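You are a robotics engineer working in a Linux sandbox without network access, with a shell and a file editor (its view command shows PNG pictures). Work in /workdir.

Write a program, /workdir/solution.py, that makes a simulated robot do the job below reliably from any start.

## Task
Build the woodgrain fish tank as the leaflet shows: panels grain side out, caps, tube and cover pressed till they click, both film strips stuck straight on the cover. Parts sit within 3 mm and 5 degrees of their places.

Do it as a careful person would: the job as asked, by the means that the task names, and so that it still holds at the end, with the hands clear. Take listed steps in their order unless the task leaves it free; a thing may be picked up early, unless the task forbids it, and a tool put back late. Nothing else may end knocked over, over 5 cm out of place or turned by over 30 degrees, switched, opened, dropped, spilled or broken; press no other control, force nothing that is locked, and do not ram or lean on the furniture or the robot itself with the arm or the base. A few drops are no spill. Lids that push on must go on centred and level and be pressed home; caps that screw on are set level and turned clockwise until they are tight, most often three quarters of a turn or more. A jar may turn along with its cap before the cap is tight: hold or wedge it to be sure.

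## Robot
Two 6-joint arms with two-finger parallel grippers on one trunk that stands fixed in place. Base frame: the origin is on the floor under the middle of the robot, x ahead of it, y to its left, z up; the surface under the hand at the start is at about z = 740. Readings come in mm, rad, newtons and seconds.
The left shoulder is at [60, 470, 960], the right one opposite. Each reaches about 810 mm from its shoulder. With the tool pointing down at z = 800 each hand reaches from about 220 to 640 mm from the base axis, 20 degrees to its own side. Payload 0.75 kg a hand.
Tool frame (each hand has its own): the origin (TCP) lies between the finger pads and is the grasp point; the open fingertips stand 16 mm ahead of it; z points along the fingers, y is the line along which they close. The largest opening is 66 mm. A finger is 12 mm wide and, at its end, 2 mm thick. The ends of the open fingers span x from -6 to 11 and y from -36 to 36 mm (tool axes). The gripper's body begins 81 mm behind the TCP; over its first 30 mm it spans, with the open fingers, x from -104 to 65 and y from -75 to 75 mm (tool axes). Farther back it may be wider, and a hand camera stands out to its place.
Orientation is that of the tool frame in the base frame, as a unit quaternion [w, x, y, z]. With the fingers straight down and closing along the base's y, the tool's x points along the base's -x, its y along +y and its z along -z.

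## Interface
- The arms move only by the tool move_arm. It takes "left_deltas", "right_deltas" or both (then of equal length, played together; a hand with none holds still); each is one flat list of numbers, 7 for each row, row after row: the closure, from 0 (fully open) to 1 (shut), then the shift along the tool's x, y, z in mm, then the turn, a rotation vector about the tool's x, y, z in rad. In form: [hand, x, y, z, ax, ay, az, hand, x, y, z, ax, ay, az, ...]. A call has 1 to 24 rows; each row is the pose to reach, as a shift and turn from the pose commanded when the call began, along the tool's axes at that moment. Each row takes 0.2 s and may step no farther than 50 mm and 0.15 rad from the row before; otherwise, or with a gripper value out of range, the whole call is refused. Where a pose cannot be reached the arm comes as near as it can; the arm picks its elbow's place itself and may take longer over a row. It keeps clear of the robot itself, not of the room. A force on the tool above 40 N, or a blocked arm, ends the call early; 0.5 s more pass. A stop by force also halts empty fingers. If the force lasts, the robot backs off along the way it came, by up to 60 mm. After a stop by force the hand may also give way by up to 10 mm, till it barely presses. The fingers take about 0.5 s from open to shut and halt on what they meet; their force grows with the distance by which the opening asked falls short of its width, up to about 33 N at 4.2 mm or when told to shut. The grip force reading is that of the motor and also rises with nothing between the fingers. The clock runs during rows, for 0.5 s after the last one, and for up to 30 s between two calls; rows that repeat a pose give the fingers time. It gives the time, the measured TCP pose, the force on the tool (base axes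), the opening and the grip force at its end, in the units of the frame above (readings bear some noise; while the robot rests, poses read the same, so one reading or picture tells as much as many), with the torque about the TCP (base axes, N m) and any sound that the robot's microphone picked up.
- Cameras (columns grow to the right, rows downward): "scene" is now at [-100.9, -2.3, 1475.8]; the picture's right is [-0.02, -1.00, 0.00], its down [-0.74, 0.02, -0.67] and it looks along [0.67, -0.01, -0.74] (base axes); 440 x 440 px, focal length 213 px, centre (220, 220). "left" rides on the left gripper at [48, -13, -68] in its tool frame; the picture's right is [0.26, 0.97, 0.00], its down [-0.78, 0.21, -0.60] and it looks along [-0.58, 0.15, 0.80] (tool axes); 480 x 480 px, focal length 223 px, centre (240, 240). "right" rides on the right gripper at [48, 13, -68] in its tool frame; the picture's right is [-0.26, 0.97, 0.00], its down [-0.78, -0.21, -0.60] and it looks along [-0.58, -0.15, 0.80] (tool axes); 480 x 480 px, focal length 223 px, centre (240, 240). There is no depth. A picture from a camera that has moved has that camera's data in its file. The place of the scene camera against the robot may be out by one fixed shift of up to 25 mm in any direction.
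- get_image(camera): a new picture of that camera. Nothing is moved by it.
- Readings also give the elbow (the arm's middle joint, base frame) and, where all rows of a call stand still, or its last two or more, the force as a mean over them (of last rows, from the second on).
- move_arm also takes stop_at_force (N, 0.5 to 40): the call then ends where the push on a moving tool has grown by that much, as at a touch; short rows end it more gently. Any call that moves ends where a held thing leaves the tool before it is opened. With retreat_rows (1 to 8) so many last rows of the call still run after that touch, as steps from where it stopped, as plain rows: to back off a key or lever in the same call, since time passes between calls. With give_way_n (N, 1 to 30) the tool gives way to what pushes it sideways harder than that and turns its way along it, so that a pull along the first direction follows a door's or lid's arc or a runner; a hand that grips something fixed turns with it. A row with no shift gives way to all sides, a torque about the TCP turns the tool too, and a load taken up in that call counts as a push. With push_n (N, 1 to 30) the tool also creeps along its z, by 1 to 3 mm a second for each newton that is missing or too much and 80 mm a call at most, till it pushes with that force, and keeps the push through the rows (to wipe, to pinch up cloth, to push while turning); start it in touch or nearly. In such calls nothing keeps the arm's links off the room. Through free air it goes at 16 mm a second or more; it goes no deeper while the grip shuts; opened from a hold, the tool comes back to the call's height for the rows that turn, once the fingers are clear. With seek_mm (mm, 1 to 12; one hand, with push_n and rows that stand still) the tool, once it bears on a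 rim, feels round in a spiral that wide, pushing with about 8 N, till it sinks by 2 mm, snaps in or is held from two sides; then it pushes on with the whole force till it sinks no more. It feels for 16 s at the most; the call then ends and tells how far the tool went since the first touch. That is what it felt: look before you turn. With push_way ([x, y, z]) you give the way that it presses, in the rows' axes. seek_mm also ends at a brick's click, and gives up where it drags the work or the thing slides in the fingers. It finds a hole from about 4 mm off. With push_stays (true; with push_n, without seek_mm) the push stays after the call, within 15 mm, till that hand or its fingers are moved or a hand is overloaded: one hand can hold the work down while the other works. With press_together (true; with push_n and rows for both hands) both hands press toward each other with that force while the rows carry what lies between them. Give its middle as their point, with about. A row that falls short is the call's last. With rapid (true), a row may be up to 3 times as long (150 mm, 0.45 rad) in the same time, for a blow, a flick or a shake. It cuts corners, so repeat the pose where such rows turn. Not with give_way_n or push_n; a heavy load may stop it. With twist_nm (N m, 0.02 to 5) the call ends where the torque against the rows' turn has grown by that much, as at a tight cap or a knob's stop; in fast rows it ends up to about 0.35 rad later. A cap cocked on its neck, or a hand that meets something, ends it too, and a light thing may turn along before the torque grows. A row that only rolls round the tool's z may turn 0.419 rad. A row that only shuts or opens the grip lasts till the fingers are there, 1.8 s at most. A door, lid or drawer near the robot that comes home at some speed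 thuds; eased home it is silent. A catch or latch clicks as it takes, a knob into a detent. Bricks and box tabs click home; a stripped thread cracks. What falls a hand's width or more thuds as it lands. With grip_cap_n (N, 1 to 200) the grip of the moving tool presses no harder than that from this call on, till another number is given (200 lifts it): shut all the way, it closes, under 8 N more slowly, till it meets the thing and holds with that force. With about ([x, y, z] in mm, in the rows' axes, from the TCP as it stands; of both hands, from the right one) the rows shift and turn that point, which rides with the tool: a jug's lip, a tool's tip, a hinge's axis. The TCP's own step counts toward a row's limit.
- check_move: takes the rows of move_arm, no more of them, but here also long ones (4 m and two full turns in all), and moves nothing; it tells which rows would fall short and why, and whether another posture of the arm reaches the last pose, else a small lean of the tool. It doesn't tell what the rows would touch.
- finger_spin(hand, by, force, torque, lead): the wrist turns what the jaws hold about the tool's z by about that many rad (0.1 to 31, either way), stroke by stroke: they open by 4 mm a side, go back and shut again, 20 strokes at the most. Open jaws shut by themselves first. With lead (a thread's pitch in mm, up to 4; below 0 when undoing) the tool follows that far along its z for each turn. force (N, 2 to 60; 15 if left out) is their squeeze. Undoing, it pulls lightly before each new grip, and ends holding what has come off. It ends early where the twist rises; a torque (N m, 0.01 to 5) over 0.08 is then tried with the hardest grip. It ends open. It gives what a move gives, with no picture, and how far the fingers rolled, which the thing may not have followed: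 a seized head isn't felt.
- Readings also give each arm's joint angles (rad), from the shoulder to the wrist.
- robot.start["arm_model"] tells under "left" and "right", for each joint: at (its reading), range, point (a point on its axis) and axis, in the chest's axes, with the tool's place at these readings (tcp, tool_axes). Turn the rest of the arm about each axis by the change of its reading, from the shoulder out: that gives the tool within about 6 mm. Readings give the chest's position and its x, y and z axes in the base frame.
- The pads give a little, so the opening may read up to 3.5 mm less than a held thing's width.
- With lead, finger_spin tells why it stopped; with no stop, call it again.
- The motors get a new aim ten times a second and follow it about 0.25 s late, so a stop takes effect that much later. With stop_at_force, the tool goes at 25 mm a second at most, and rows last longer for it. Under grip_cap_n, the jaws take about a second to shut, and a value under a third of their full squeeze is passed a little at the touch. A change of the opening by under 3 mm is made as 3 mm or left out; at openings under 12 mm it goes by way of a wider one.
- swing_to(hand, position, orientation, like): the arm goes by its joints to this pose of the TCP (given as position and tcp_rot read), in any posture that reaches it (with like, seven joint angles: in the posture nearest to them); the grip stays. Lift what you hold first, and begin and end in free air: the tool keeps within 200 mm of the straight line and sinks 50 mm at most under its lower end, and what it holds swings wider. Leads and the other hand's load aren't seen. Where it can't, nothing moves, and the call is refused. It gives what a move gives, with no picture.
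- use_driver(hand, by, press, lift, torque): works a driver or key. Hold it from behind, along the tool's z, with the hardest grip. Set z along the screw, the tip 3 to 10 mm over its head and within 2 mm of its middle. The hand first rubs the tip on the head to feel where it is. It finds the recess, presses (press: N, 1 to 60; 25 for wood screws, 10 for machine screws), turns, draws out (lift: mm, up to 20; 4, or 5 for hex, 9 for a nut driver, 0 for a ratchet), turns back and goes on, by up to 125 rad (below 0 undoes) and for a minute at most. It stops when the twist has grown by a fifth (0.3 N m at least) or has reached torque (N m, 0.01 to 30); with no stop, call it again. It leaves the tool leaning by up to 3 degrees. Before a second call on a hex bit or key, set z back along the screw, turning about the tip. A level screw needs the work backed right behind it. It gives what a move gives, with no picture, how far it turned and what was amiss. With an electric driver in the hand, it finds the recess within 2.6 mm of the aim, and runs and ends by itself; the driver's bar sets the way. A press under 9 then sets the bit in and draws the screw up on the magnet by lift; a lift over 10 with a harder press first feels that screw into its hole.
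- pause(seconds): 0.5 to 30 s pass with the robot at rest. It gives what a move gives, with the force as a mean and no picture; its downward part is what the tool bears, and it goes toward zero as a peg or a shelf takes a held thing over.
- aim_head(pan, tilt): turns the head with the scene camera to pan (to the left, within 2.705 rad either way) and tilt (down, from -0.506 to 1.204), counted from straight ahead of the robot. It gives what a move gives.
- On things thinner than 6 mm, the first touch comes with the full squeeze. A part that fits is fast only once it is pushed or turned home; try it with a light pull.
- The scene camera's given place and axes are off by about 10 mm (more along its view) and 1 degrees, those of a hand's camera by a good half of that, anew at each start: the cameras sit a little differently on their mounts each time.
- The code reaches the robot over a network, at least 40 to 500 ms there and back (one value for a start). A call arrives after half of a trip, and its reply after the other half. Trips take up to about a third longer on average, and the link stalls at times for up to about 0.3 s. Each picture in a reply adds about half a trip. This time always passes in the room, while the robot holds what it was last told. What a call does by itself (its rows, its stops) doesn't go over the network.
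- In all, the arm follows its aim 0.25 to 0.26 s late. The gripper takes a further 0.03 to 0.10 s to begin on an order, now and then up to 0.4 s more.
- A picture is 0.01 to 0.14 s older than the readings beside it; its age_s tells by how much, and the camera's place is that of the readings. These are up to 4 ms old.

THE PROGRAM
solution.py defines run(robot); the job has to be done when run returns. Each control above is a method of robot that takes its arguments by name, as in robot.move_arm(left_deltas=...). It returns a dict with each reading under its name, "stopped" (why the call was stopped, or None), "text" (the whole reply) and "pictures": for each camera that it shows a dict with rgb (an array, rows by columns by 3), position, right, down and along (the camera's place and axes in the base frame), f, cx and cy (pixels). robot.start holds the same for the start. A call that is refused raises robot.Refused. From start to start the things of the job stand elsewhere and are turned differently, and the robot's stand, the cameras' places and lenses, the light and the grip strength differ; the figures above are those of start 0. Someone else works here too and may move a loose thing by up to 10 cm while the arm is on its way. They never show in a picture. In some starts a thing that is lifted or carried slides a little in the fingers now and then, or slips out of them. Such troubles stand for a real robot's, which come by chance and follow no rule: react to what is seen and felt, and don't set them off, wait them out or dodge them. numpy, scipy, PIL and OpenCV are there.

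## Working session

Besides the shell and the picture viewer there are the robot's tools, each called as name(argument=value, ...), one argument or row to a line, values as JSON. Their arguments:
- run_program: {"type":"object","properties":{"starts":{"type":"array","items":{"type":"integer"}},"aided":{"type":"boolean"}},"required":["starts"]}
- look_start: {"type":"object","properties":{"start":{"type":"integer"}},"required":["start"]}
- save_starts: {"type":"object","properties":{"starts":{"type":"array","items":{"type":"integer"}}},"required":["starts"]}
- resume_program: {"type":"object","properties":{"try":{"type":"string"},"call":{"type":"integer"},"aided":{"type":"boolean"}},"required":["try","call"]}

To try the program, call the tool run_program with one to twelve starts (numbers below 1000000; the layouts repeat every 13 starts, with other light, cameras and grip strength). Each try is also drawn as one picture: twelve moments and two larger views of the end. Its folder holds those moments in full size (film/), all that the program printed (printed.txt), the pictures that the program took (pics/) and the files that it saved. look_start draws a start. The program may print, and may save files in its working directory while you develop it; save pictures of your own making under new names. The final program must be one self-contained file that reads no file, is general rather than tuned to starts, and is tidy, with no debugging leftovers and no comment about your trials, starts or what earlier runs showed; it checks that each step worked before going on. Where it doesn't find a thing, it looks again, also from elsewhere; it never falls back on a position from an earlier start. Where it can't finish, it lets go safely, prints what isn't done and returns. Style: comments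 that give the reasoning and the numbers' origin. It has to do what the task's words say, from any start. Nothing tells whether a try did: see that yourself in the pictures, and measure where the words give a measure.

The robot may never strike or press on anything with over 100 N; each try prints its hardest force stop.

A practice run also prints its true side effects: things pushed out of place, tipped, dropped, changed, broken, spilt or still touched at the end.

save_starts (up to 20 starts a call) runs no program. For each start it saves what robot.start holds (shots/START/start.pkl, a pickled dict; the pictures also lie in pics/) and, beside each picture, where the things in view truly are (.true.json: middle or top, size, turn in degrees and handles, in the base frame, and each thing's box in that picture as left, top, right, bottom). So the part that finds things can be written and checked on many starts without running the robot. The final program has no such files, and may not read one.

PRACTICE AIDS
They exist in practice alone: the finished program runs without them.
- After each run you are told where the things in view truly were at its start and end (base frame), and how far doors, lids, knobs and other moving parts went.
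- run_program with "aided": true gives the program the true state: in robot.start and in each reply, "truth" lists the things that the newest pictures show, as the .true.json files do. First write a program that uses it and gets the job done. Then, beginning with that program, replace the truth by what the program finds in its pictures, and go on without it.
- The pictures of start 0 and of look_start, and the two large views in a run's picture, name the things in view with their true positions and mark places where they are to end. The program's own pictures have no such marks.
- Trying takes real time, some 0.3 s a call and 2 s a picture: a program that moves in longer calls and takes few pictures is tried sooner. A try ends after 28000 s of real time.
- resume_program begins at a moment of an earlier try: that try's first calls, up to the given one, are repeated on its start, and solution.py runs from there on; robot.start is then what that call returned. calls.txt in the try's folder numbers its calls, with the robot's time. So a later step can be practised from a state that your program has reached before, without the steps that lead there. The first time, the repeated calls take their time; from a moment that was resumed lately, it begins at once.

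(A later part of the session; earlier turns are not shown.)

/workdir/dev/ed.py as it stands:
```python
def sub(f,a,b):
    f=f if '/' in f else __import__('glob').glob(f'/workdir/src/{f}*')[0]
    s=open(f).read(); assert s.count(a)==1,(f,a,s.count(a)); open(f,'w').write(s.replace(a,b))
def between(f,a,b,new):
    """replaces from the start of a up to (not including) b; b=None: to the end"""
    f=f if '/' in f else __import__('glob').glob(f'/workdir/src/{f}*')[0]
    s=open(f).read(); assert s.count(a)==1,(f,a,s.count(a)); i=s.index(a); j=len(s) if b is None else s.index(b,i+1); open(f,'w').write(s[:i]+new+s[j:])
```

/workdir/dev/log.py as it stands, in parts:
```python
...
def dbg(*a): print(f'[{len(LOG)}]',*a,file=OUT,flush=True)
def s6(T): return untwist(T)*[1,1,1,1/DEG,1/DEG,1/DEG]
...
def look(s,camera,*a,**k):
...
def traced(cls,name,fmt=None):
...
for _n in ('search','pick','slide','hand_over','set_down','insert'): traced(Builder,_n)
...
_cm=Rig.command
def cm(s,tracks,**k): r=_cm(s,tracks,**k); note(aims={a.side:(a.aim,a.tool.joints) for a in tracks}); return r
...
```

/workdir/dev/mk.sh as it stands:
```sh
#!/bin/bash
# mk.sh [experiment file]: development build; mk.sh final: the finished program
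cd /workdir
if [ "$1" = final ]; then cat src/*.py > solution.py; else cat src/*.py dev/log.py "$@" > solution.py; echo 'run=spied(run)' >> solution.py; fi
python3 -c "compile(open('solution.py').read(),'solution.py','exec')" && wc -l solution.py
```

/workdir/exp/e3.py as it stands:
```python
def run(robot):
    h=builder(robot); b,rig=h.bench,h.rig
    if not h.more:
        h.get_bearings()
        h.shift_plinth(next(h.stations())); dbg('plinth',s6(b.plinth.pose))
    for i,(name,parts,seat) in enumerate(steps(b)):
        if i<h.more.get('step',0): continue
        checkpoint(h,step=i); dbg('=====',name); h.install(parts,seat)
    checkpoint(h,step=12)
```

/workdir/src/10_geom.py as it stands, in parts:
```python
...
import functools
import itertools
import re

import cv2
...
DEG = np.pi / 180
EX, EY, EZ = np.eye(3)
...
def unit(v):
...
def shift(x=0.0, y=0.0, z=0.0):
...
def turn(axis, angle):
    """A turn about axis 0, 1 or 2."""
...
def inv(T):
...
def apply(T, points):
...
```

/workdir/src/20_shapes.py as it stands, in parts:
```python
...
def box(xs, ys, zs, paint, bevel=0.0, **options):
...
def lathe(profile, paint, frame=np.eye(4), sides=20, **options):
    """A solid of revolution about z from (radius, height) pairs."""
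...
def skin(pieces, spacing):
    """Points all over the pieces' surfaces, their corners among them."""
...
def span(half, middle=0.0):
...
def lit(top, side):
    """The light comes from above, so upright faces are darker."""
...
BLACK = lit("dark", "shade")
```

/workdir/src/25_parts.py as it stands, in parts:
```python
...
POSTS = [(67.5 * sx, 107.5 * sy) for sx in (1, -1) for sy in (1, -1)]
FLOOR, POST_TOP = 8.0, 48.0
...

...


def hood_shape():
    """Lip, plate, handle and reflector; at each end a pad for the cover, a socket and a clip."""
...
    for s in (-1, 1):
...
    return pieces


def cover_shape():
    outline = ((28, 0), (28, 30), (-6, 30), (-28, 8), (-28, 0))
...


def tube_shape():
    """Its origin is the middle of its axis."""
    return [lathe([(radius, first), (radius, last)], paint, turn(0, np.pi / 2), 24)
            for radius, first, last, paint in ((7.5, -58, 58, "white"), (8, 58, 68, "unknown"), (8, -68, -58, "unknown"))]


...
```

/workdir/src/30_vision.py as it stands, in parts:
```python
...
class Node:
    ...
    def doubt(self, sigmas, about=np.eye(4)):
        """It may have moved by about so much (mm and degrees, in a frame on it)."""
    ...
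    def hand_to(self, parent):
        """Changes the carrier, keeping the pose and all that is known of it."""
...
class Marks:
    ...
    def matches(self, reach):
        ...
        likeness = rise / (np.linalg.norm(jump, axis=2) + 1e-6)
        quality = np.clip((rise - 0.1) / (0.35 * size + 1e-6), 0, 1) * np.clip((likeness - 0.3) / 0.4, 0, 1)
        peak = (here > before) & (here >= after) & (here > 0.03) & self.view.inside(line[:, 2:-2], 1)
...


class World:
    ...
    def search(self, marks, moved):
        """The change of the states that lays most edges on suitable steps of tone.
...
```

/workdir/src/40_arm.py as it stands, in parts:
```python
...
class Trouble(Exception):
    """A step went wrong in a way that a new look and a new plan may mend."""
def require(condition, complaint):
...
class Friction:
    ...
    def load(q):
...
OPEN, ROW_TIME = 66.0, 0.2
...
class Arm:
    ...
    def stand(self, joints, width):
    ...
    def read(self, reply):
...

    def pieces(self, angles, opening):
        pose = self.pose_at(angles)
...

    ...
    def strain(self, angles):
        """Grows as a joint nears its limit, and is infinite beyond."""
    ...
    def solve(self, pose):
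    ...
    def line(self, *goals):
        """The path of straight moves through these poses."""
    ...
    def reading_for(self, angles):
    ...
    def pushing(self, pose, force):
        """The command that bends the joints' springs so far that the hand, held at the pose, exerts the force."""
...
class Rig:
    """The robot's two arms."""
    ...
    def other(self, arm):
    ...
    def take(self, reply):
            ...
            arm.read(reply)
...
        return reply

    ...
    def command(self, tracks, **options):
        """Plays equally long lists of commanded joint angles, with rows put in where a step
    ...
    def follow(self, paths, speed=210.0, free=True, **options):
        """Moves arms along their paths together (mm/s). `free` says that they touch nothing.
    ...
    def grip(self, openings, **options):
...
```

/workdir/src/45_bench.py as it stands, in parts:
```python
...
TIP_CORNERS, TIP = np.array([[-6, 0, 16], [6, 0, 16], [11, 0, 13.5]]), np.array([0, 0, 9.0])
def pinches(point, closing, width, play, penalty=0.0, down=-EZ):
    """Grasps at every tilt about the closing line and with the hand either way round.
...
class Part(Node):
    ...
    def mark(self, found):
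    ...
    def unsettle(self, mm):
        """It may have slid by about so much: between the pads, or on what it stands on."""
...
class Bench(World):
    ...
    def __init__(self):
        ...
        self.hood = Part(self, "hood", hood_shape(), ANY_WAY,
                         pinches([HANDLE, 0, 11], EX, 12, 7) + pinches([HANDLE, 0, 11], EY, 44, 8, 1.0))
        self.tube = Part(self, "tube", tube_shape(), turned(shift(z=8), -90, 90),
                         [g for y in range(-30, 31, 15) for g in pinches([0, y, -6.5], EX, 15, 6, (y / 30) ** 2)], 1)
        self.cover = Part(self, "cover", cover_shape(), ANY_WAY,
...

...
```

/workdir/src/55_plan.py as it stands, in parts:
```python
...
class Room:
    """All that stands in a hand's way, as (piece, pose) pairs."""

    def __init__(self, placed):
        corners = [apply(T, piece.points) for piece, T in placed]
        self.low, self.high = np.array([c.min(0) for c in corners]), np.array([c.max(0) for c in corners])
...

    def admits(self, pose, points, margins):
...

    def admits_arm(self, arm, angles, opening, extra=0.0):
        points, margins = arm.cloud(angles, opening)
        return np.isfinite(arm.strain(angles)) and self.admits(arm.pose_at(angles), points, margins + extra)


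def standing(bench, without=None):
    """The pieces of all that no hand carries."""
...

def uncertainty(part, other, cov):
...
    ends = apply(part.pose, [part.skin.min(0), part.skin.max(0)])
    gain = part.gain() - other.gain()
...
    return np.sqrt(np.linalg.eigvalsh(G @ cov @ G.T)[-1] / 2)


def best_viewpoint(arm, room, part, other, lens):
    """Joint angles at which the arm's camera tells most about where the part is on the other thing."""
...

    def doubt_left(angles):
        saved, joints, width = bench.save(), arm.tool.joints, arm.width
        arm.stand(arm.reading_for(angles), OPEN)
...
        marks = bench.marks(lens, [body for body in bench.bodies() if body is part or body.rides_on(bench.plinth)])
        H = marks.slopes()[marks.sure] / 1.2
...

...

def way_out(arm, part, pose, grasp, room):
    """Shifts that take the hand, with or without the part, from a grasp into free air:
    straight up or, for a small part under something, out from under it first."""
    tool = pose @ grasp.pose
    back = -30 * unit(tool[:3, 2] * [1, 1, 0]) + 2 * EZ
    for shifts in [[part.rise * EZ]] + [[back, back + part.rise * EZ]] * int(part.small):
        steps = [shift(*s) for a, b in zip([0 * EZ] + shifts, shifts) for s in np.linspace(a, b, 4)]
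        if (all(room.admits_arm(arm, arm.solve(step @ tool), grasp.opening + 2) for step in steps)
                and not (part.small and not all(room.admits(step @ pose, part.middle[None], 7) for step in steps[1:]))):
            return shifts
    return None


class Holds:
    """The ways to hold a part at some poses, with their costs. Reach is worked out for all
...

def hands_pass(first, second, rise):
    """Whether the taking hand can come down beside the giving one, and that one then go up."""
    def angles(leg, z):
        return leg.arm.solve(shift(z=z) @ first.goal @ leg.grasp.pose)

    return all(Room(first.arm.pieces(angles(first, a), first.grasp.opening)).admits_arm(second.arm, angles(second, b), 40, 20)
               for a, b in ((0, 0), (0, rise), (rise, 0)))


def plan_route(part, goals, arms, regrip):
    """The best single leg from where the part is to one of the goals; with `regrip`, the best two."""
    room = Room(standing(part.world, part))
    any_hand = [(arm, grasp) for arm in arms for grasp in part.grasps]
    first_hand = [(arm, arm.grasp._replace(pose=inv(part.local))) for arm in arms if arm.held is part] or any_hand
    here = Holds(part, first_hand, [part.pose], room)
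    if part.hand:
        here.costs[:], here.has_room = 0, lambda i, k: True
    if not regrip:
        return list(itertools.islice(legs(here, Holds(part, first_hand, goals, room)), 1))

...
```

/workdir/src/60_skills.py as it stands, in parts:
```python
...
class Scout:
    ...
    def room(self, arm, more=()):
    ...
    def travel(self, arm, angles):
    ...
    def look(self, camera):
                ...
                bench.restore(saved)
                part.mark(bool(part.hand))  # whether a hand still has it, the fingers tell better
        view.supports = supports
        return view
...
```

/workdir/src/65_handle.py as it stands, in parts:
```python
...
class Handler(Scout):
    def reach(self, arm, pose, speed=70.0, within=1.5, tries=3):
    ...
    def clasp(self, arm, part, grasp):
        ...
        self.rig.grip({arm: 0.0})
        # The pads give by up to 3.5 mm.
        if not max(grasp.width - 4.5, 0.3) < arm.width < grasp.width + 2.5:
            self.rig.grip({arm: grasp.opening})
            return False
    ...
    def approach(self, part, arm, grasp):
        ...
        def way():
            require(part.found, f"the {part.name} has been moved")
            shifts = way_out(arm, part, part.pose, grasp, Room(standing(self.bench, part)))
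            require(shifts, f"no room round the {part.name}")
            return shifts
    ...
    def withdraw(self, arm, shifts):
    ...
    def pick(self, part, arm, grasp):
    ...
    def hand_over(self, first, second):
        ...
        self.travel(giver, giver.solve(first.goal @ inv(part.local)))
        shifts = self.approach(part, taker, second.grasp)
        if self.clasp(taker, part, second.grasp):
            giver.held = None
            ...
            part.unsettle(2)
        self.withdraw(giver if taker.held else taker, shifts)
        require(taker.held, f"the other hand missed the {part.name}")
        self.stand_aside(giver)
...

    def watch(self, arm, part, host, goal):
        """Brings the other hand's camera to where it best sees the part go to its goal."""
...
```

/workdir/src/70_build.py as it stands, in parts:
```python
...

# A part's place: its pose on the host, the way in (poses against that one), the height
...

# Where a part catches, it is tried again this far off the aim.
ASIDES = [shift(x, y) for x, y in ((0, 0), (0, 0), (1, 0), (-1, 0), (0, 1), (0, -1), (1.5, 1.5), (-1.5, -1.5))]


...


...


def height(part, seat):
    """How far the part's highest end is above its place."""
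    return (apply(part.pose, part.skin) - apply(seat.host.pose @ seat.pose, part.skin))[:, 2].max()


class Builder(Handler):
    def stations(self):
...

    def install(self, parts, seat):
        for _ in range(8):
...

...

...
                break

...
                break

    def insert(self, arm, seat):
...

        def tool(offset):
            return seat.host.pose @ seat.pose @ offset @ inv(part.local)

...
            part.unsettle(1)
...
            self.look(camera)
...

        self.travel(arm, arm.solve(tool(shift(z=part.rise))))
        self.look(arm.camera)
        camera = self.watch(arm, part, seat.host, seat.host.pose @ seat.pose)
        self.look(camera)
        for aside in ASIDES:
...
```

View /workdir/v/a.png

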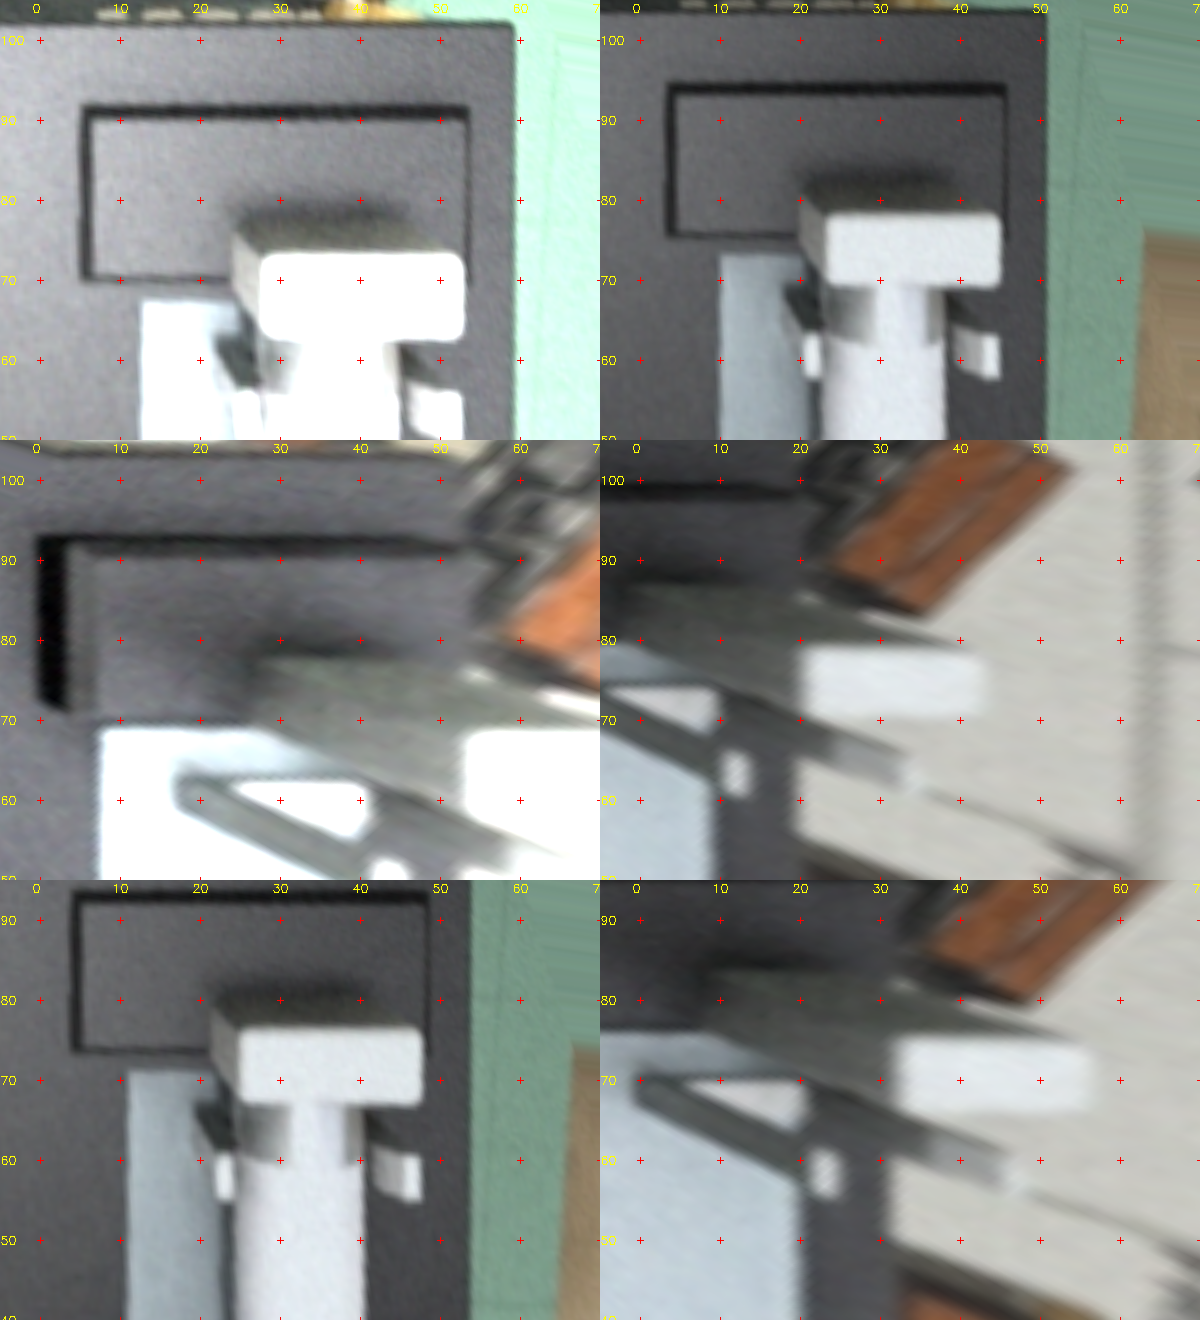

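```bash
cd /workdir && cat > t2.py <<'E'
exec(open('dev/ed.py').read())
between('25','LAMP = 30.0','def cover_shape','''HANDLE, PADS, LAMP = -30.0, 30.0, 35.0  # their places behind the hood's middle


def hood_shape():
    """Lip, plate, handle and reflector; at each end a pad for the cover, a socket and a clip."""
    pieces = [box(span(56), span(96), (0, 5), "shade", edges=False),
              box(span(62), span(102), (4.2, 9), BLACK, 1.2),
              box(span(5.8, HANDLE), span(21.8), (8, 26.7), BLACK, 1.0),
              box(span(16, PADS), span(66), (8, 9.3), "silver")]
    for s in (-1, 1):
        pieces += [box(span(24, PADS), (s * 69, s * 92), (9, 13), "dark", edges=False),
                   box(span(11, LAMP), (s * 69, s * 78), (12, 31), lit("white", "unknown"), 0.5)]
        pieces += [box(span(2.5, LAMP + x), span(3, s * 58), (8, 25), "unknown", edges=False) for x in span(10.5)]
    return pieces


''')
sub('25','((8, 60, "white"), (7, 68, "unknown"))]','((7.5, -58, 58, "white"), (8, 58, 68, "unknown"), (8, -68, -58, "unknown"))]')
sub('25','lathe([(radius, -half), (radius, half)]','lathe([(radius, first), (radius, last)]')
sub('25','for radius, half, paint in','for radius, first, last, paint in')
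sub('45','pinches([-LAMP, 0, 11], EX, 11, 7) + pinches([-LAMP, 0, 11], EY, 43.5, 8, 1.0)','pinches([HANDLE, 0, 11], EX, 12, 7) + pinches([HANDLE, 0, 11], EY, 44, 8, 1.0)')
sub('45','EX, 16, 6, (y / 30)','EX, 15, 6, (y / 30)')
sub('40','self.clicks += "click" in reply["text"]','self.clicks += bool(re.search("heard:.*(snap|click)", reply["text"]))')
sub('10','import itertools\n','import itertools\nimport re\n')
sub('30','quality = np.clip((rise - 0.1) / (0.35 * size), 0, 1)','quality = np.clip((rise - 0.1) / (0.35 * size + 1e-6), 0, 1)')
between('55','def uncertainty','def best_viewpoint','''def uncertainty(part, other, cov):
    """How unsure the part's place on another thing is, in mm, in the worst direction at its ends."""
    ends = apply(part.pose, [part.skin.min(0), part.skin.max(0)])
    gain = part.gain() - other.gain()
    G = np.vstack([gain[:3] + np.cross(gain[3:].T, end).T for end in ends])
    return np.sqrt(np.linalg.eigvalsh(G @ cov @ G.T)[-1] / 2)


''')
sub('55','''        arm.stand(arm.reading_for(angles), OPEN)
''','''        arm.stand(arm.reading_for(angles), OPEN)
        # The picture has to show both, not lean on what is thought to be known of either.
        for body in (part, bench.plinth):
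            body.doubt([3, 3, 2, 0.5, 0.5, 1])
''')
between('70',"# A part's place:","class Builder",'''# A part's place: its pose on the host, the way in (poses against that one), the height
# under which it has surely entered, and whether it has to be pressed till it clicks.
Seat = collections.namedtuple("Seat", "host pose way entered clicks")

# Where a part catches, it is tried again this far off the aim.
ASIDES = [shift(x, y) for x, y in ((0, 0), (0, 0), (1, 0), (-1, 0), (0, 1), (0, -1), (1.5, 1.5), (-1.5, -1.5))]


def straight_way(first, last):
    return [shift(z=first), shift(z=last)]


def tilted_way(length, entry, lead):
    """For a part with 1 mm of play lengthwise, too little to hit: one end goes in ahead and short
    of its stop, is pushed up to that, and so leaves all the play to the other end."""
    tilt = turn(0, -lead / length)
    return [shift(0, -2.5, entry + 6 + lead / 2) @ tilt, shift(0, -2.5, entry + lead / 5) @ tilt,
            shift(0, 2, entry - lead / 6) @ tilt, shift(0, 1.5, entry - lead)]


def height(part, seat):
    """How far the part's highest end is above its place."""
    return (apply(part.pose, part.skin) - apply(seat.host.pose @ seat.pose, part.skin))[:, 2].max()


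''')
between('70','    def press(self',None,'''    def push(self, arm, force, pose=None, offsets=((0, 0),) * 3):
        """Bears down at the present height, where the hand is or at offsets from a pose."""
        pose = arm.tool.pose if pose is None else pose
        drop = (apply(arm.tool.pose, TIP) - apply(pose, TIP))[2]
        self.rig.command({arm: [arm.pushing(shift(x, y, drop) @ pose, -force * EZ) for x, y in offsets]})

    def press(self, arm):
        """Pushes ever harder till something clicks; by the task that takes 25 N at most."""
        clicks = self.rig.clicks
        for force in range(8, 33, 4):
            self.push(arm, force)
            if self.rig.clicks > clicks:
                break

    def rub(self, arm, seat):
        """Circles round the aim under a light push, till a part that stands on its seat's rim drops in."""
        angles = np.linspace(0, 2.5 * np.pi, 13)
        aim = seat.host.pose @ seat.pose @ inv(arm.held.local)
        for radius in (0.7, 1.5, 2.5, 3.5, 4.5):
            self.push(arm, 4, aim, radius * np.c_[np.cos(angles), np.sin(angles)])
            self.push(arm, 6)
            if height(arm.held, seat) < seat.entered:
                break

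    def insert(self, arm, seat):
        part, rig, clicks = arm.held, self.rig, self.rig.clicks

        def tool(offset):
            return seat.host.pose @ seat.pose @ offset @ inv(part.local)

        def entered():
            part.unsettle(1)
            self.bench.plinth.unsettle(1.5)
            self.look(camera)
            return height(part, seat) < seat.entered

        self.travel(arm, arm.solve(tool(shift(z=part.rise))))
        self.look(arm.camera)
        camera = self.watch(arm, part, seat.host, seat.host.pose @ seat.pose)
        self.look(camera)
        for aside in ASIDES:
            self.reach(arm, tool(seat.way[0]), 40, tries=1)
            self.look(arm.camera)
            self.look(camera)
            rig.follow({arm: arm.line(*(tool(aside @ pose) for pose in seat.way[1:]))}, 15, free=False)
            if not entered():
                if part in self.bench.panels or part is self.bench.tube:
                    continue  # they would only swing round between the pads
                self.rub(arm, seat)
                if not entered():
                    continue
            if seat.way[-1][2, 3] > 5:
                rig.follow({arm: arm.line(tool(shift(z=1)))}, 30, free=False)
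            self.push(arm, 3)
            if seat.clicks and rig.clicks == clicks:
                self.press(arm)
            self.push(arm, 0)
            if rig.clicks > clicks if seat.clicks else entered() and height(part, seat) < 4:
                break
        else:
            raise Trouble(f"the {part.name} won't go home")
        part.seated = True
        self.let_go(arm, seat.host, seat.pose, [0.7, 0.7, 2, 1, 1, 0.5])
        self.bench.plinth.unsettle(1.5)
        self.look(camera)


def steps(bench):
    """The leaflet's steps 2 to 8: what is to be done, the parts that can serve, and the seat."""
    plinth, (x, y) = bench.plinth, POSTS[0]
    for name, parts, yaw, out in (("back", bench.panels[2:], 180, x), ("front", bench.panels[2:], 0, x),
                                  ("right", bench.panels[:2], 90, y), ("left", bench.panels[:2], -90, y)):
        way = tilted_way(np.ptp(parts[0].skin[:, 1]), 40, 12)
        yield f"the {name} panel", parts, Seat(plinth, turn(2, yaw * DEG) @ shift(-out, 0, FLOOR), way, 37, False)
    for name, post in zip(("back left", "back right", "front left", "front right"), POSTS):
        yield f"the {name} cap", bench.caps, Seat(plinth, shift(*post, POST_TOP), straight_way(16, 2.5), 5, True)
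    yield "the tank", [bench.tank], Seat(plinth, shift(z=FLOOR), straight_way(62, 30), 37, False)
    yield "the hood", [bench.hood], Seat(bench.tank, shift(z=115), straight_way(12, -0.5), 2.7, False)
    yield "the tube", [bench.tube], Seat(bench.hood, shift(LAMP, 0, 20), tilted_way(136, 19, 9), 16, True)
    yield "the cover", [bench.cover], Seat(bench.hood, shift(PADS, 0, 9), straight_way(28, 0), 3, True)


''')
sub('/workdir/dev/log.py',"_cm=Rig.command","""traced(None,'height',lambda r,p,s:f'{r:.1f} at {s6(inv(s.host.pose@s.pose)@p.pose)} +-{uncertainty(p,s.host,p.world.cov):.1f}')
traced(Builder,'push',lambda r,s,a,f,*m:f'{f} tip {apply(a.tool.pose,TIP)} force {a.force}')
_ins=Builder.insert
def ins(s,a,seat): p=a.held; _ins(s,a,seat); dbg('SEATED',s6(inv(seat.host.pose@seat.pose)@p.pose))
Builder.insert=ins
_cm=Rig.command""")
E
python3 t2.py && dev/mk.sh exp/e3.py
```

```text
2005 solution.py
```

run_program(
  starts=[2,7],
  aided=true,
)

```text
start 2: the program ran to its end; ended at 186 s after 72 calls; force stops 0; side effects: aq front is still touched; picture: runs/017_start2/film.png
truly, at the start (base frame, mm): fish tank plinth middle [500.0, 50.0, 777.0], turned -90.0 degrees; long woodgrain panel middle [394.0, 330.0, 777.0], turned -90.0 degrees; long woodgrain panel middle [432.0, 330.0, 777.0], turned -90.0 degrees; short woodgrain panel middle [318.0, 330.0, 777.0], turned -90.0 degrees; short woodgrain panel middle [356.0, 330.0, 777.0], turned -90.0 degrees; small clear tank middle [537.0, 320.0, 809.0], turned -90.0 degrees; small tank hood middle [540.0, -250.0, 764.0], turned -90.0 degrees; small woodgrain film strip middle [310.0, 50.0, 772.0], turned -90.0 degrees; small woodgrain film strip middle [365.0, 50.0, 772.0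], turned -90.0 degrees; corner cap middle [366.0, 191.0, 758.0], turned 52.0 degrees; corner cap middle [359.0, -83.0, 758.0], turned 98.0 degrees; corner cap middle [415.0, -102.0, 758.0], turned -90.0 degrees; corner cap middle [364.0, -127.0, 758.0], turned 159.0 degrees; lamp tube middle [335.0, -250.0, 768.0], turned -90.0 degrees; light cover middle [417.0, -250.0, 764.0], turned -90.0 degrees; waxed film block middle [338.0, 50.0, 761.0], turned -90.0 degrees
truly, at the end (base frame, mm): fish tank plinth middle [462.0, 31.0, 777.0], turned -90.0 degrees; long woodgrain panel middle [395.0, 330.0, 827.0], turned -90.0 degrees; long woodgrain panel middle [432.0, 330.0, 777.0], turned -90.0 degrees; short woodgrain panel middle [318.0, 330.0, 777.0], turned -90.0 degrees; short woodgrain panel middle [356.0, 330.0, 777.0], turned -90.0 degrees; small clear tank middle [537.0, 320.0, 809.0], turned -90.0 degrees; small tank hood middle [540.0, -250.0, 764.0], turned -90.0 degrees; small woodgrain film strip middle [310.0, 50.0, 772.0], turned -90.0 degrees; small woodgrain film strip middle [365.0, 50.0, 772.0], turned -90.0 degrees; corner cap middle [415.0, -102.0, 758.0], turned -90.0 degrees; corner cap middle [364.0, -127.0, 758.0], turned 159.0 degrees; lamp tube middle [335.0, -250.0, 768.0], turned -90.0 degrees; light cover middle [417.0, -250.0, 764.0], turned -90.0 degrees; wooden panel stand middle [377.0, 330.0, 758.0], turned -90.0 degrees; waxed film block middle [338.0, 50.0, 761.0], turned -90.0 degrees; green project board middle [445.0, 50.0, 744.0], turned -90.0 degrees
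^^^^^^^^^^^^^^^^^^
  File "solution.py", line 742, in require
    raise Trouble(complaint)
<run_path>.Trouble: no route

calls 72 pics 24 real 164 in calls 134

start 7: the program ran to its end; ended at 260 s after 115 calls; force stops 0; side effects: aq right is still touched; picture: runs/017_start7/film.png
truly, at the start (base frame, mm): fish tank plinth middle [531.0, 50.0, 777.0], turned -94.0 degrees; long woodgrain panel middle [394.0, 330.0, 777.0], turned -90.0 degrees; long woodgrain panel middle [432.0, 330.0, 777.0], turned -90.0 degrees; short woodgrain panel middle [318.0, 330.0, 777.0], turned -90.0 degrees; short woodgrain panel middle [356.0, 330.0, 777.0], turned -90.0 degrees; small clear tank middle [537.0, 320.0, 809.0], turned -90.0 degrees; small tank hood middle [572.0, -307.0, 764.0], turned -83.0 degrees; small woodgrain film strip middle [310.0, 50.0, 772.0], turned -90.0 degrees; small woodgrain film strip middle [365.0, 50.0, 772.0], turned -90.0 degrees; corner cap middle [276.0, -162.0, 758.0], turned -51.0 degrees; corner cap middle [478.0, -156.0, 758.0], turned 42.0 degrees; corner cap middle [544.0, -163.0, 758.0], turned 115.0 degrees; corner cap middle [501.0, -98.0, 758.0], turned -176.0 degrees; lamp tube middle [335.0, -250.0, 768.0], turned -90.0 degrees; light cover middle [417.0, -250.0, 764.0], turned -90.0 degrees; waxed film block middle [338.0, 50.0, 761.0], turned -90.0 degrees
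truly, at the end (base frame, mm): fish tank plinth middle [470.0, 36.0, 777.0], turned -86.0 degrees; long woodgrain panel middle [536.0, 41.0, 777.0], turned 94.0 degrees; long woodgrain panel middle [403.0, 32.0, 777.0], turned -86.0 degrees; short woodgrain panel middle [318.0, 330.0, 777.0], turned -90.0 degrees; short woodgrain panel middle [371.0, 70.0, 958.0], turned 156.0 degrees; small clear tank middle [537.0, 320.0, 809.0], turned -90.0 degrees; small tank hood middle [572.0, -307.0, 764.0], turned -83.0 degrees; small woodgrain film strip middle [310.0, 50.0, 772.0], turned -90.0 degrees; small woodgrain film strip middle [365.0, 50.0, 772.0], turned -90.0 degrees; corner cap middle [544.0, -163.0, 758.0], turned 115.0 degrees; lamp tube middle [335.0, -250.0, 768.0], turned -90.0 degrees; light cover middle [417.0, -250.0, 764.0], turned -90.0 degrees; waxed film block middle [338.0, 50.0, 761.0], turned -90.0 degrees; green project board middle [445.0, 50.0, 744.0], turned -90.0 degrees; wooden panel stand middle [377.0, 330.0, 758.0], turned -90.0 degrees; wooden tube rest middle [335.0, -250.0, 761.0], turned -90.0 degrees
lution.py", line 742, in require
    raise Trouble(complaint)
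<run_path>.Trouble: the other hand missed the short panel

calls 115 pics 36 real 274 in calls 237
```

```bash
cd /workdir && cat > dev/d.sh <<'E'
#!/bin/bash
# d.sh run [first call] [last call]: the debug log, shortened
awk -v a=${2:-0} -v b=${3:-99999} '/^\[/{n=substr($1,2)+0} n>=a && n<=b' /workdir/runs/$1/dbg.txt | grep -v '^ \|checkpoint\|^$' | sed 's/finger\* [0-9./]* \?//g; s/  */ /g' | cut -c1-190
E
chmod +x dev/d.sh; dev/d.sh 017_start2 60; dev/d.sh 017_start7 45; python3 dev/ov.py 017_start7 3 430 106 109 $(grep -o '^\[11[0-9]\]   look' runs/017_start7/dbg.txt | tail -1 | tr -dc 0-9)
```

```text
[62] look r 0.98/959
[64] look r 0.98/724
[65] find long panel True [-49. 281. 7. 0. -4. -0.] 
[65] plan_route long panel left 0.8 at [ 0. -5. 35.] dir [ 0. 0.6 -0.8] to [526. 29. 757.] 
[65] plan_route long panel left 2.1 at [ 0. -61. 36.] dir [ 0. 0.1 -1. ] to [526. 29. 757.] 
[65] pick long panel left
[67] look l 0.93/994
[70] clasp True width 2.7 off [ 0.6 0. 0.6 0. -0.1 0. ] 2s
[72] look l 0.95/702 long panel* 0.98/166
[72] plan_route long panel 
[72] plan_route long panel 
[72] TROUBLE no route
[72] Traceback (most recent call last):
<run_path>.Trouble: no route
[45] look l 0.97/509
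[48] clasp True width 2.8 off [-0.8 0. -0.1 0. -0.2 0. ] 2s
[50] look l 0.89/473 long panel* 0.97/107
[50] plan_route long panel left 0.5 at [ 0. -20. 36.] dir [-0. 0.5 -0.9] to [539. 40. 756.] 
[50] insert left
[54] look l 0.77/297 long panel* 0.04/57
[56] look r 0.88/476 long panel* 0.73/105
[58] look l 0.70/268 long panel* 0.05/60
[59] look r 0.88/459 long panel* 0.72/101
[61] look r 0.93/384 long panel* 0.91/99
[61] height 28.7 at [-1.5 0.7 28.3 -0.3 0.3 0.2] +-0.7 
[63] push 3 tip [537.1 58.2 787.9] force [ 3.7 -2.5 3.1] 
[64] push 0 tip [537. 58.3 788.1] force [-3.4 2.1 -1.2] 
[65] look r 0.91/253 long panel* 0.73/11
[65] height 1.0 at [-0.1 -0.8 -0.1 -0.6 -0.3 0.1] +-1.1 
[65] height 1.0 at [-0.1 -0.8 -0.1 -0.6 -0.3 0.1] +-1.1 
[68] look r 0.91/273 long panel 0.65/26
[68] SEATED [ 0. 0. -0.3 -0.2 0.5 -0.1]
[68] ===== the front panel
[68] plan_route long panel left 0.2 at [ 0. 1. 36.] dir [ 0. -0.1 -1. ] to [403. 31. 758.] 
[68] pick long panel left
[72] look l 0.91/694 tank 0.70/146 cap 0.62/8
[76] clasp True width 2.8 off [0.4 0. 0.3 0. 0.2 0. ] 
[78] look l 0.77/446 tank 0.60/91 long panel* 0.70/179 cap 0.38/8
[78] plan_route long panel left 0.1 at [-0. 1. 37.] dir [ 0. -0.1 -1. ] to [404. 31. 758.] 
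[78] insert left
[80] look l 0.82/505 plinth 0.46/50 long panel* 0.69/180
[82] look r 0.94/447 long panel* 0.99/101
[84] look l 0.81/480 plinth 0.48/50 long panel* 0.68/180
[85] look r 0.93/456 long panel* 0.98/115
[87] look r 0.95/507 long panel* 0.98/118
[87] height 28.0 at [ 1.1 1. 27.9 -0. -0.4 0.1] +-0.5 
[89] push 3 tip [404.9 31.3 784. ] force [-0.6 0.6 3.9] 
[90] push 0 tip [404.9 31.3 784.1] force [ 0.3 0.4 -1. ] 2s
[91] look r 0.91/471 long panel* 0.97/97
[91] height 0.3 at [ 0.4 -0.1 -0.2 0.3 0.1 0.1] +-0.7 
[91] height 0.3 at [ 0.4 -0.1 -0.2 0.3 0.1 0.1] +-0.7 
[94] look r 0.91/559
[94] SEATED [-0.2 -0. 0.2 0.1 -0. -0.1]
[94] ===== the right panel
[94] plan_route short panel 
[94] plan_route short panel 
[94] plan_route short panel left 1.9 at [ 0. -37. 36.] dir [ 0. 0.8 -0.6] to [380. -80. 950.] + right 0.2 at [ 0. 18. 36.] dir [ 0. -0.4 -0.9] to [479. -70. 757.] 
[94] plan_route short panel left 1.6 at [ 0. -37. 36.] dir [ 0. 0.8 -0.6] to [380. -80. 950.] + right 0.2 at [ 0. 18. 36.] dir [ 0. -0.4 -0.9] to [479. -70. 757.] 
[94] pick short panel left
[99] look l 0.98/287
[102] clasp True width 2.8 off [-1.1 0. 0.4 0. -0.1 0. ] 2s
[104] look l 0.96/251 short panel* 0.96/50
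[104] plan_route short panel 
[104] plan_route short panel left 0.4 at [ 0. -38. 35.] dir [ 0. 0.8 -0.6] to [380. 80. 950.] + right 0.3 at [ 0. 18. 36.] dir [ 0. -0.4 -0.9] to [479. -70. 757.] 
[104] hand_over
[108] look r 0.93/779 short panel* 0.94/139 film strip 0.67/33
[114] clasp False width 15.1 off [-36.3 0.4 44.5 0.2 75. -0.4] 3s
[115] TROUBLE the other hand missed the short panel
[115] Traceback (most recent call last):
<run_path>.Trouble: the other hand missed the short panelTraceback (most recent call last):
  File "/workdir/dev/ov.py", line 11, in <module>
    plain=a.endswith('-'); i,*z=a.rstrip('-').split(':'); e=D['log'][int(i)-1]; (k,p),=e['rep']['pictures'].items()
                                                                                ^^^^^^
ValueError: not enough values to unpack (expected 1, got 0)
```

```bash
cd /workdir && cat > dev/c.py <<'E'
import sys,pickle
D=pickle.load(open(f'/workdir/runs/{sys.argv[1]}/log.pkl','rb'))
for i in range(int(sys.argv[2]),int(sys.argv[3])+1):
    e=D['log'][i-1]; r=e['rep']
    print(i,e['name'],{k[0]:len(v)//7 for k,v in e['kw'].items() if 'deltas' in k},r.get('clock'),*[f"{s[0]} {r[s+'_position']} w{r[s+'_width']} g{r[s+'_gripper_force']} f{r[s+'_force']}" for s in ('left','right') if s+'_width' in r],[(t['centre'],t['yaw'],t['tilt']) for t in r.get('truth') or [] if len(sys.argv)>4 and sys.argv[4] in t['name']])
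E
python3 dev/c.py 017_start7 107 115 short; python3 dev/ov.py 017_start7 3 430 108 58 59; dev/d.sh 017_start2 29 50
```

```text
107 move_arm {'r': 16} 247.1 l [330.2, 69.0, 980.2] w2.8 g33.0 f[-0.3, -1.1, -0.5] r [381.7, 41.4, 1040.6] w66.1 g0.0 f[-0.7, -1.8, -0.1] [([318.0, 330.0, 777.0], -90.0, 5), ([372.0, 66.0, 963.0], 150.0, 45)]
108 get_image {} None [([318.0, 330.0, 777.0], -90.0, 5), ([372.0, 66.0, 963.0], 150.0, 45)]
109 move_arm {'r': 4} 249.3 l [330.1, 69.0, 980.1] w2.8 g32.7 f[0.2, -1.5, -1.0] r [381.6, 41.6, 1040.8] w16.0 g0.0 f[1.0, 1.5, 1.6] [([318.0, 330.0, 777.0], -90.0, 5), ([372.0, 66.0, 963.0], 150.0, 45)]
110 move_arm {'r': 8} 251.6 l [329.0, 69.3, 977.6] w3.1 g32.9 f[0.6, -2.7, -4.3] r [386.0, 42.7, 991.3] w15.4 g0.0 f[-2.8, 0.2, 3.8] [([318.0, 330.0, 777.0], -90.0, 5), ([371.0, 68.0, 958.0], 151.0, 45)]
111 move_arm {'r': 4} 253.0 l [327.6, 68.1, 977.2] w3.1 g33.0 f[0.0, -3.6, -4.2] r [386.1, 42.2, 987.9] w15.1 g0.1 f[-1.4, 1.7, 5.1] [([318.0, 330.0, 777.0], -90.0, 5), ([370.0, 67.0, 955.0], 152.0, 45)]
112 move_arm {'r': 4} 254.4 l [326.7, 67.2, 977.0] w3.1 g32.6 f[-0.5, -2.5, -3.3] r [385.9, 41.9, 987.5] w15.1 g0.0 f[-1.5, -0.7, 2.3] [([318.0, 330.0, 777.0], -90.0, 5), ([369.0, 67.0, 955.0], 153.0, 46)]
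113 move_arm {'r': 4} 256.0 l [329.2, 68.7, 978.7] w2.8 g33.0 f[0.0, 0.9, 0.4] r [386.8, 40.7, 985.3] w0.0 g24.8 f[1.1, 0.7, 1.2] [([318.0, 330.0, 777.0], -90.0, 5), ([372.0, 69.0, 958.0], 155.0, 46)]
114 move_arm {'r': 4} 257.9 l [325.9, 66.9, 977.4] w3.1 g33.3 f[-1.2, -2.3, -4.5] r [385.8, 42.1, 986.4] w15.1 g0.0 f[0.6, 2.8, 5.2] [([318.0, 330.0, 777.0], -90.0, 5), ([368.0, 67.0, 955.0], 153.0, 46)]
115 move_arm {'r': 8} 260.1 l [328.4, 68.7, 978.5] w2.8 g32.6 f[-0.1, 0.9, -1.3] r [386.2, 40.6, 1039.8] w16.0 g0.1 f[-0.2, -0.3, -0.5] [([318.0, 330.0, 777.0], -90.0, 5), ([371.0, 70.0, 958.0], 156.0, 46)]
[29] find hood True [ 96. -300. -1. -0. -0. -0.] 3s
[29] find cover True [ -28. -300. -1. 0. 0. -0.] 3s
[29] find tank True [ 92. 270. -1. -0. 0. 0.] 
[29] find cap True [ -86. -133. 0. 0. 0. 2.] 3s
[29] find cap True [ -30. -152. 0. 0. -0. -4.] 3s
[29] find cap True [ -81. -177. 0. 0. 0. -2.] 3s
[29] find cap True [-79. 141. 0. 0. -0. -3.] 2s
[29] slide plinth
[31] look l 0.93/584 long panel(LOST) 0.51/53
[35] clasp True width 17.7 off [ 0.2 0. -1.2 -0. -0. 0. ] 
[41] look l 0.97/693
[41] slide plinth
[44] look r 0.97/479
[47] clasp True width 17.7 off [ 0.4 0. 0.1 -0. -0. 0. ] 
```

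View /workdir/v/a.png

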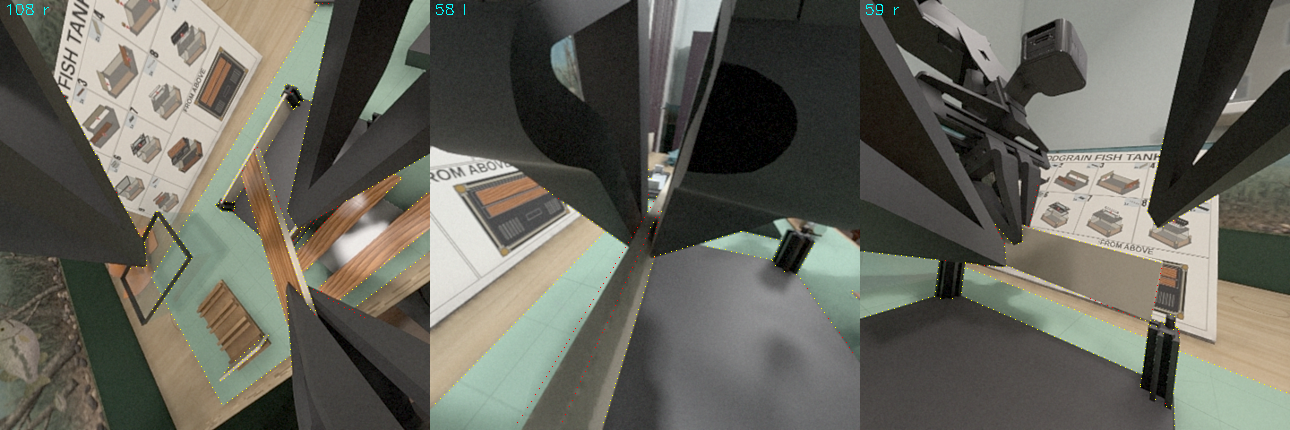

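```bash
cd /workdir && cat > t2.py <<'E'
exec(open('dev/ed.py').read())
sub('55','''    """All that stands in a hand's way, as (piece, pose) pairs."""

    def __init__(self, placed):
''','''    """All that stands in a hand's way, as (piece, pose) pairs. A plan once made is checked
    with less `care`, so that a millimetre's correction doesn't overthrow it."""

    def __init__(self, placed, care=1.0):
        self.care = care
''')
sub('55','points, margins + extra)','points, self.care * margins + extra)')
between('55','def way_out','class Holds','''def way_out(arm, part, pose, grasp, room):
    """Shifts that take the hand, with or without the part, from a grasp into free air:
    straight up or, for a small part under something, out from under it first."""
    tool = pose @ grasp.pose
    back = -30 * unit(tool[:3, 2] * [1, 1, 0]) + 2 * EZ
    for shifts in [[part.rise * EZ]] + [[back, back + part.rise * EZ]] * int(part.small):
        steps = [shift(*s) for a, b in zip([0 * EZ] + shifts, shifts) for s in np.linspace(a, b, 4)]
        if (all(room.admits_arm(arm, arm.solve(step @ tool), grasp.opening + 2 * room.care) for step in steps)
                and not (part.small and not all(room.admits(step @ pose, part.middle[None], 7) for step in steps[1:]))):
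            return shifts
    return None


''')
between('55','def hands_pass','def plan_route','''def hands_pass(first, second, rise):
    """Whether the taking hand can come in beside the giving one, and that one then draw back."""
    def angles(leg, back):
        return leg.arm.solve(first.goal @ leg.grasp.pose @ shift(z=-back))

    return np.isfinite(first.arm.strain(angles(first, rise))) and all(
        Room(first.arm.pieces(angles(first, a), first.grasp.opening)).admits_arm(second.arm, angles(second, b), 40, 20)
        for a, b in ((0, 0), (0, rise), (rise, 0)))


''')
sub('55','''    room = Room(standing(part.world, part))
''','''    room = Room(standing(part.world, part), 0.3 if part.hand else 1)
''')
sub('65','''            shifts = way_out(arm, part, part.pose, grasp, Room(standing(self.bench, part)))
''','''            if part.hand:
                return [-part.rise * (part.pose @ grasp.pose)[:3, 2]]
            shifts = way_out(arm, part, part.pose, grasp, Room(standing(self.bench, part), 0.3))
''')
sub('65','''        shifts = self.approach(part, taker, second.grasp)
''','''        self.approach(part, taker, second.grasp)
''')
sub('65','''        self.withdraw(giver if taker.held else taker, shifts)
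''','''        empty = giver if taker.held else taker
        self.withdraw(empty, [-part.rise * empty.tool.pose[:3, 2]])
''')
sub('65','''        if not max(grasp.width - 4.5, 0.3) < arm.width < grasp.width + 2.5:
''','''        if not arm.feels(grasp):
''')
sub('65','''        # The pads give by up to 3.5 mm.
''','')
sub('40','''    def pieces(self, angles, opening):''','''    def feels(self, grasp):
        """Whether the shut fingers stand at the grasp's width; the pads give by up to 3.5 mm."""
        return max(grasp.width - 4.5, 0.3) < self.width < grasp.width + 2.5

    def pieces(self, angles, opening):''')
sub('65','''    def watch(self''','''    def recover(self):
        """After a trouble: notes what has slipped out, and lifts the hands into free air."""
        for arm in self.rig.arms:
            if arm.held and not arm.feels(arm.grasp):
                part, arm.held = arm.held, None
                part.hand_to(self.bench.board)
                part.mark(False)
                self.rig.grip({arm: arm.grasp.opening})
            lifted = shift(z=55) @ arm.tool.pose
            cramped = not Room(standing(self.bench)).admits_arm(arm, arm.tool.angles, arm.width, 25)
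            if cramped and np.isfinite(arm.strain(arm.solve(lifted))):
                self.rig.follow({arm: arm.line(lifted)}, 50, free=False)

    def watch(self''')
sub('60',"""                part.mark(bool(part.hand))  # whether a hand still has it, the fingers tell better
""","""                # Poor light may explain half of the edges missing; whether a hand still has it, the fingers tell.
                part.mark(seen[part][0] > 0.33 or bool(part.hand))
""")
between('70','    def install(self','    def push(self','''    def advance(self, parts, seat):
        """Takes the next step that brings one of the parts toward the seat. Tells whether it is in."""
        if not all(part.found for part in self.bench.parts):
            self.search()
        loose = [part for part in parts if part.hand] or [part for part in parts if part.found and not part.seated]
        require(loose and seat.host.found, "a part isn't in sight")
        part, route = self.best_route(loose, seat)
        require(route, "no hand can take it there")
        leg = route[0]
        if not part.hand:
            self.pick(part, leg.arm, leg.grasp)
        elif len(route) == 1:
            self.insert(leg.arm, seat._replace(pose=inv(seat.host.pose) @ leg.goal))
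        elif leg.goal[2, 3] > 850:
            self.hand_over(*route)
        else:
            self.set_down(leg.arm, leg.goal)
        return part.seated

    def persist(self, step, *args):
        """Repeats a step till it says that it is done, mending troubles on the way."""
        troubles = []
        for _ in range(20):
            try:
                if step(*args):
                    return
            except (Trouble, self.robot.Refused) as trouble:
                troubles.append(str(trouble))
                self.recover()
                require(troubles.count(troubles[-1]) < 4, troubles[-1])
        raise Trouble("it gets no farther")

''')
sub('/workdir/exp/e3.py','h.install(parts,seat)','h.persist(h.advance,parts,seat)')
E
python3 t2.py && dev/mk.sh exp/e3.py
```

```text
2043 solution.py
```

run_program(
  starts=[2,7],
  aided=true,
)

```text
start 2: the program ran to its end; ended at 934 s after 405 calls; force stops 0; side effects: none; picture: runs/018_start2/film.png
truly, at the start (base frame, mm): fish tank plinth middle [500.0, 50.0, 777.0], turned -90.0 degrees; long woodgrain panel middle [394.0, 330.0, 777.0], turned -90.0 degrees; long woodgrain panel middle [432.0, 330.0, 777.0], turned -90.0 degrees; short woodgrain panel middle [318.0, 330.0, 777.0], turned -90.0 degrees; short woodgrain panel middle [356.0, 330.0, 777.0], turned -90.0 degrees; small clear tank middle [537.0, 320.0, 809.0], turned -90.0 degrees; small tank hood middle [540.0, -250.0, 764.0], turned -90.0 degrees; small woodgrain film strip middle [310.0, 50.0, 772.0], turned -90.0 degrees; small woodgrain film strip middle [365.0, 50.0, 772.0], turned -90.0 degrees; corner cap middle [366.0, 191.0, 758.0], turned 52.0 degrees; corner cap middle [359.0, -83.0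, 758.0], turned 98.0 degrees; corner cap middle [415.0, -102.0, 758.0], turned -90.0 degrees; corner cap middle [364.0, -127.0, 758.0], turned 159.0 degrees; lamp tube middle [335.0, -250.0, 768.0], turned -90.0 degrees; light cover middle [417.0, -250.0, 764.0], turned -90.0 degrees; waxed film block middle [338.0, 50.0, 761.0], turned -90.0 degrees
truly, at the end (base frame, mm): fish tank plinth middle [470.0, 37.0, 777.0], turned -87.0 degrees; long woodgrain panel middle [536.0, 41.0, 777.0], turned 93.0 degrees; long woodgrain panel middle [404.0, 34.0, 777.0], turned -87.0 degrees; short woodgrain panel middle [476.0, -69.0, 777.0], turned 3.0 degrees; short woodgrain panel middle [464.0, 144.0, 777.0], turned -177.0 degrees; small clear tank middle [435.0, 270.0, 826.0], turned -84.0 degrees; small tank hood middle [540.0, -250.0, 764.0], turned -90.0 degrees; small woodgrain film strip middle [310.0, 50.0, 772.0], turned -90.0 degrees; small woodgrain film strip middle [365.0, 50.0, 772.0], turned -90.0 degrees; lamp tube middle [335.0, -250.0, 768.0], turned -90.0 degrees; light cover middle [417.0, -250.0, 764.0], turned -90.0 degrees; wooden panel stand middle [376.0, 330.0, 758.0], turned -90.0 degrees; wooden tube rest middle [335.0, -250.0, 761.0], turned -90.0 degrees; folded teal t-shirt middle [479.0, -719.0, 769.0], turned -89.0 degrees; folded teal t-shirt middle [496.0, -714.0, 749.0], turned -91.0 degrees
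^^^^^
  File "solution.py", line 742, in require
    raise Trouble(complaint)
<run_path>.Trouble: a part isn't in sight

calls 405 pics 142 real 945 in calls 855

start 7: the program ran to its end; ended at 753 s after 393 calls; force stops 0; side effects: none; picture: runs/018_start7/film.png
truly, at the start (base frame, mm): fish tank plinth middle [531.0, 50.0, 777.0], turned -94.0 degrees; long woodgrain panel middle [394.0, 330.0, 777.0], turned -90.0 degrees; long woodgrain panel middle [432.0, 330.0, 777.0], turned -90.0 degrees; short woodgrain panel middle [318.0, 330.0, 777.0], turned -90.0 degrees; short woodgrain panel middle [356.0, 330.0, 777.0], turned -90.0 degrees; small clear tank middle [537.0, 320.0, 809.0], turned -90.0 degrees; small tank hood middle [572.0, -307.0, 764.0], turned -83.0 degrees; small woodgrain film strip middle [310.0, 50.0, 772.0], turned -90.0 degrees; small woodgrain film strip middle [365.0, 50.0, 772.0], turned -90.0 degrees; corner cap middle [276.0, -162.0, 758.0], turned -51.0 degrees; corner cap middle [478.0, -156.0, 758.0], turned 42.0 degrees; corner cap middle [544.0, -163.0, 758.0], turned 115.0 degrees; corner cap middle [501.0, -98.0, 758.0], turned -176.0 degrees; lamp tube middle [335.0, -250.0, 768.0], turned -90.0 degrees; light cover middle [417.0, -250.0, 764.0], turned -90.0 degrees; waxed film block middle [338.0, 50.0, 761.0], turned -90.0 degrees
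truly, at the end (base frame, mm): fish tank plinth middle [460.0, 30.0, 777.0], turned -91.0 degrees; long woodgrain panel middle [393.0, 31.0, 777.0], turned -91.0 degrees; short woodgrain panel middle [459.0, -76.0, 777.0], turned 0.0 degrees; small clear tank middle [459.0, 31.0, 817.0], turned -91.0 degrees; small tank hood middle [459.0, 30.0, 887.0], turned -91.0 degrees; small woodgrain film strip middle [310.0, 50.0, 772.0], turned -90.0 degrees; small woodgrain film strip middle [365.0, 50.0, 772.0], turned -90.0 degrees; corner cap middle [528.0, 137.0, 807.0], turned 57.0 degrees; corner cap middle [526.0, -78.0, 807.0], turned -13.0 degrees; corner cap middle [391.0, -77.0, 807.0], turned 111.0 degrees; light cover middle [489.0, 30.0, 896.0], turned -90.0 degrees; green project board middle [445.0, 50.0, 744.0], turned -90.0 degrees; waxed film block middle [338.0, 50.0, 761.0], turned -90.0 degrees; woodgrain fish tank leaflet middle [757.0, 101.0, 873.0], turned -88.0 degrees; wooden panel stand middle [375.0, 330.0, 758.0], turned -90.0 degrees; wooden tube rest middle [336.0, -250.0, 761.0], turned -90.0 degrees
calls 393 pics 120 real 809 in calls 749
```

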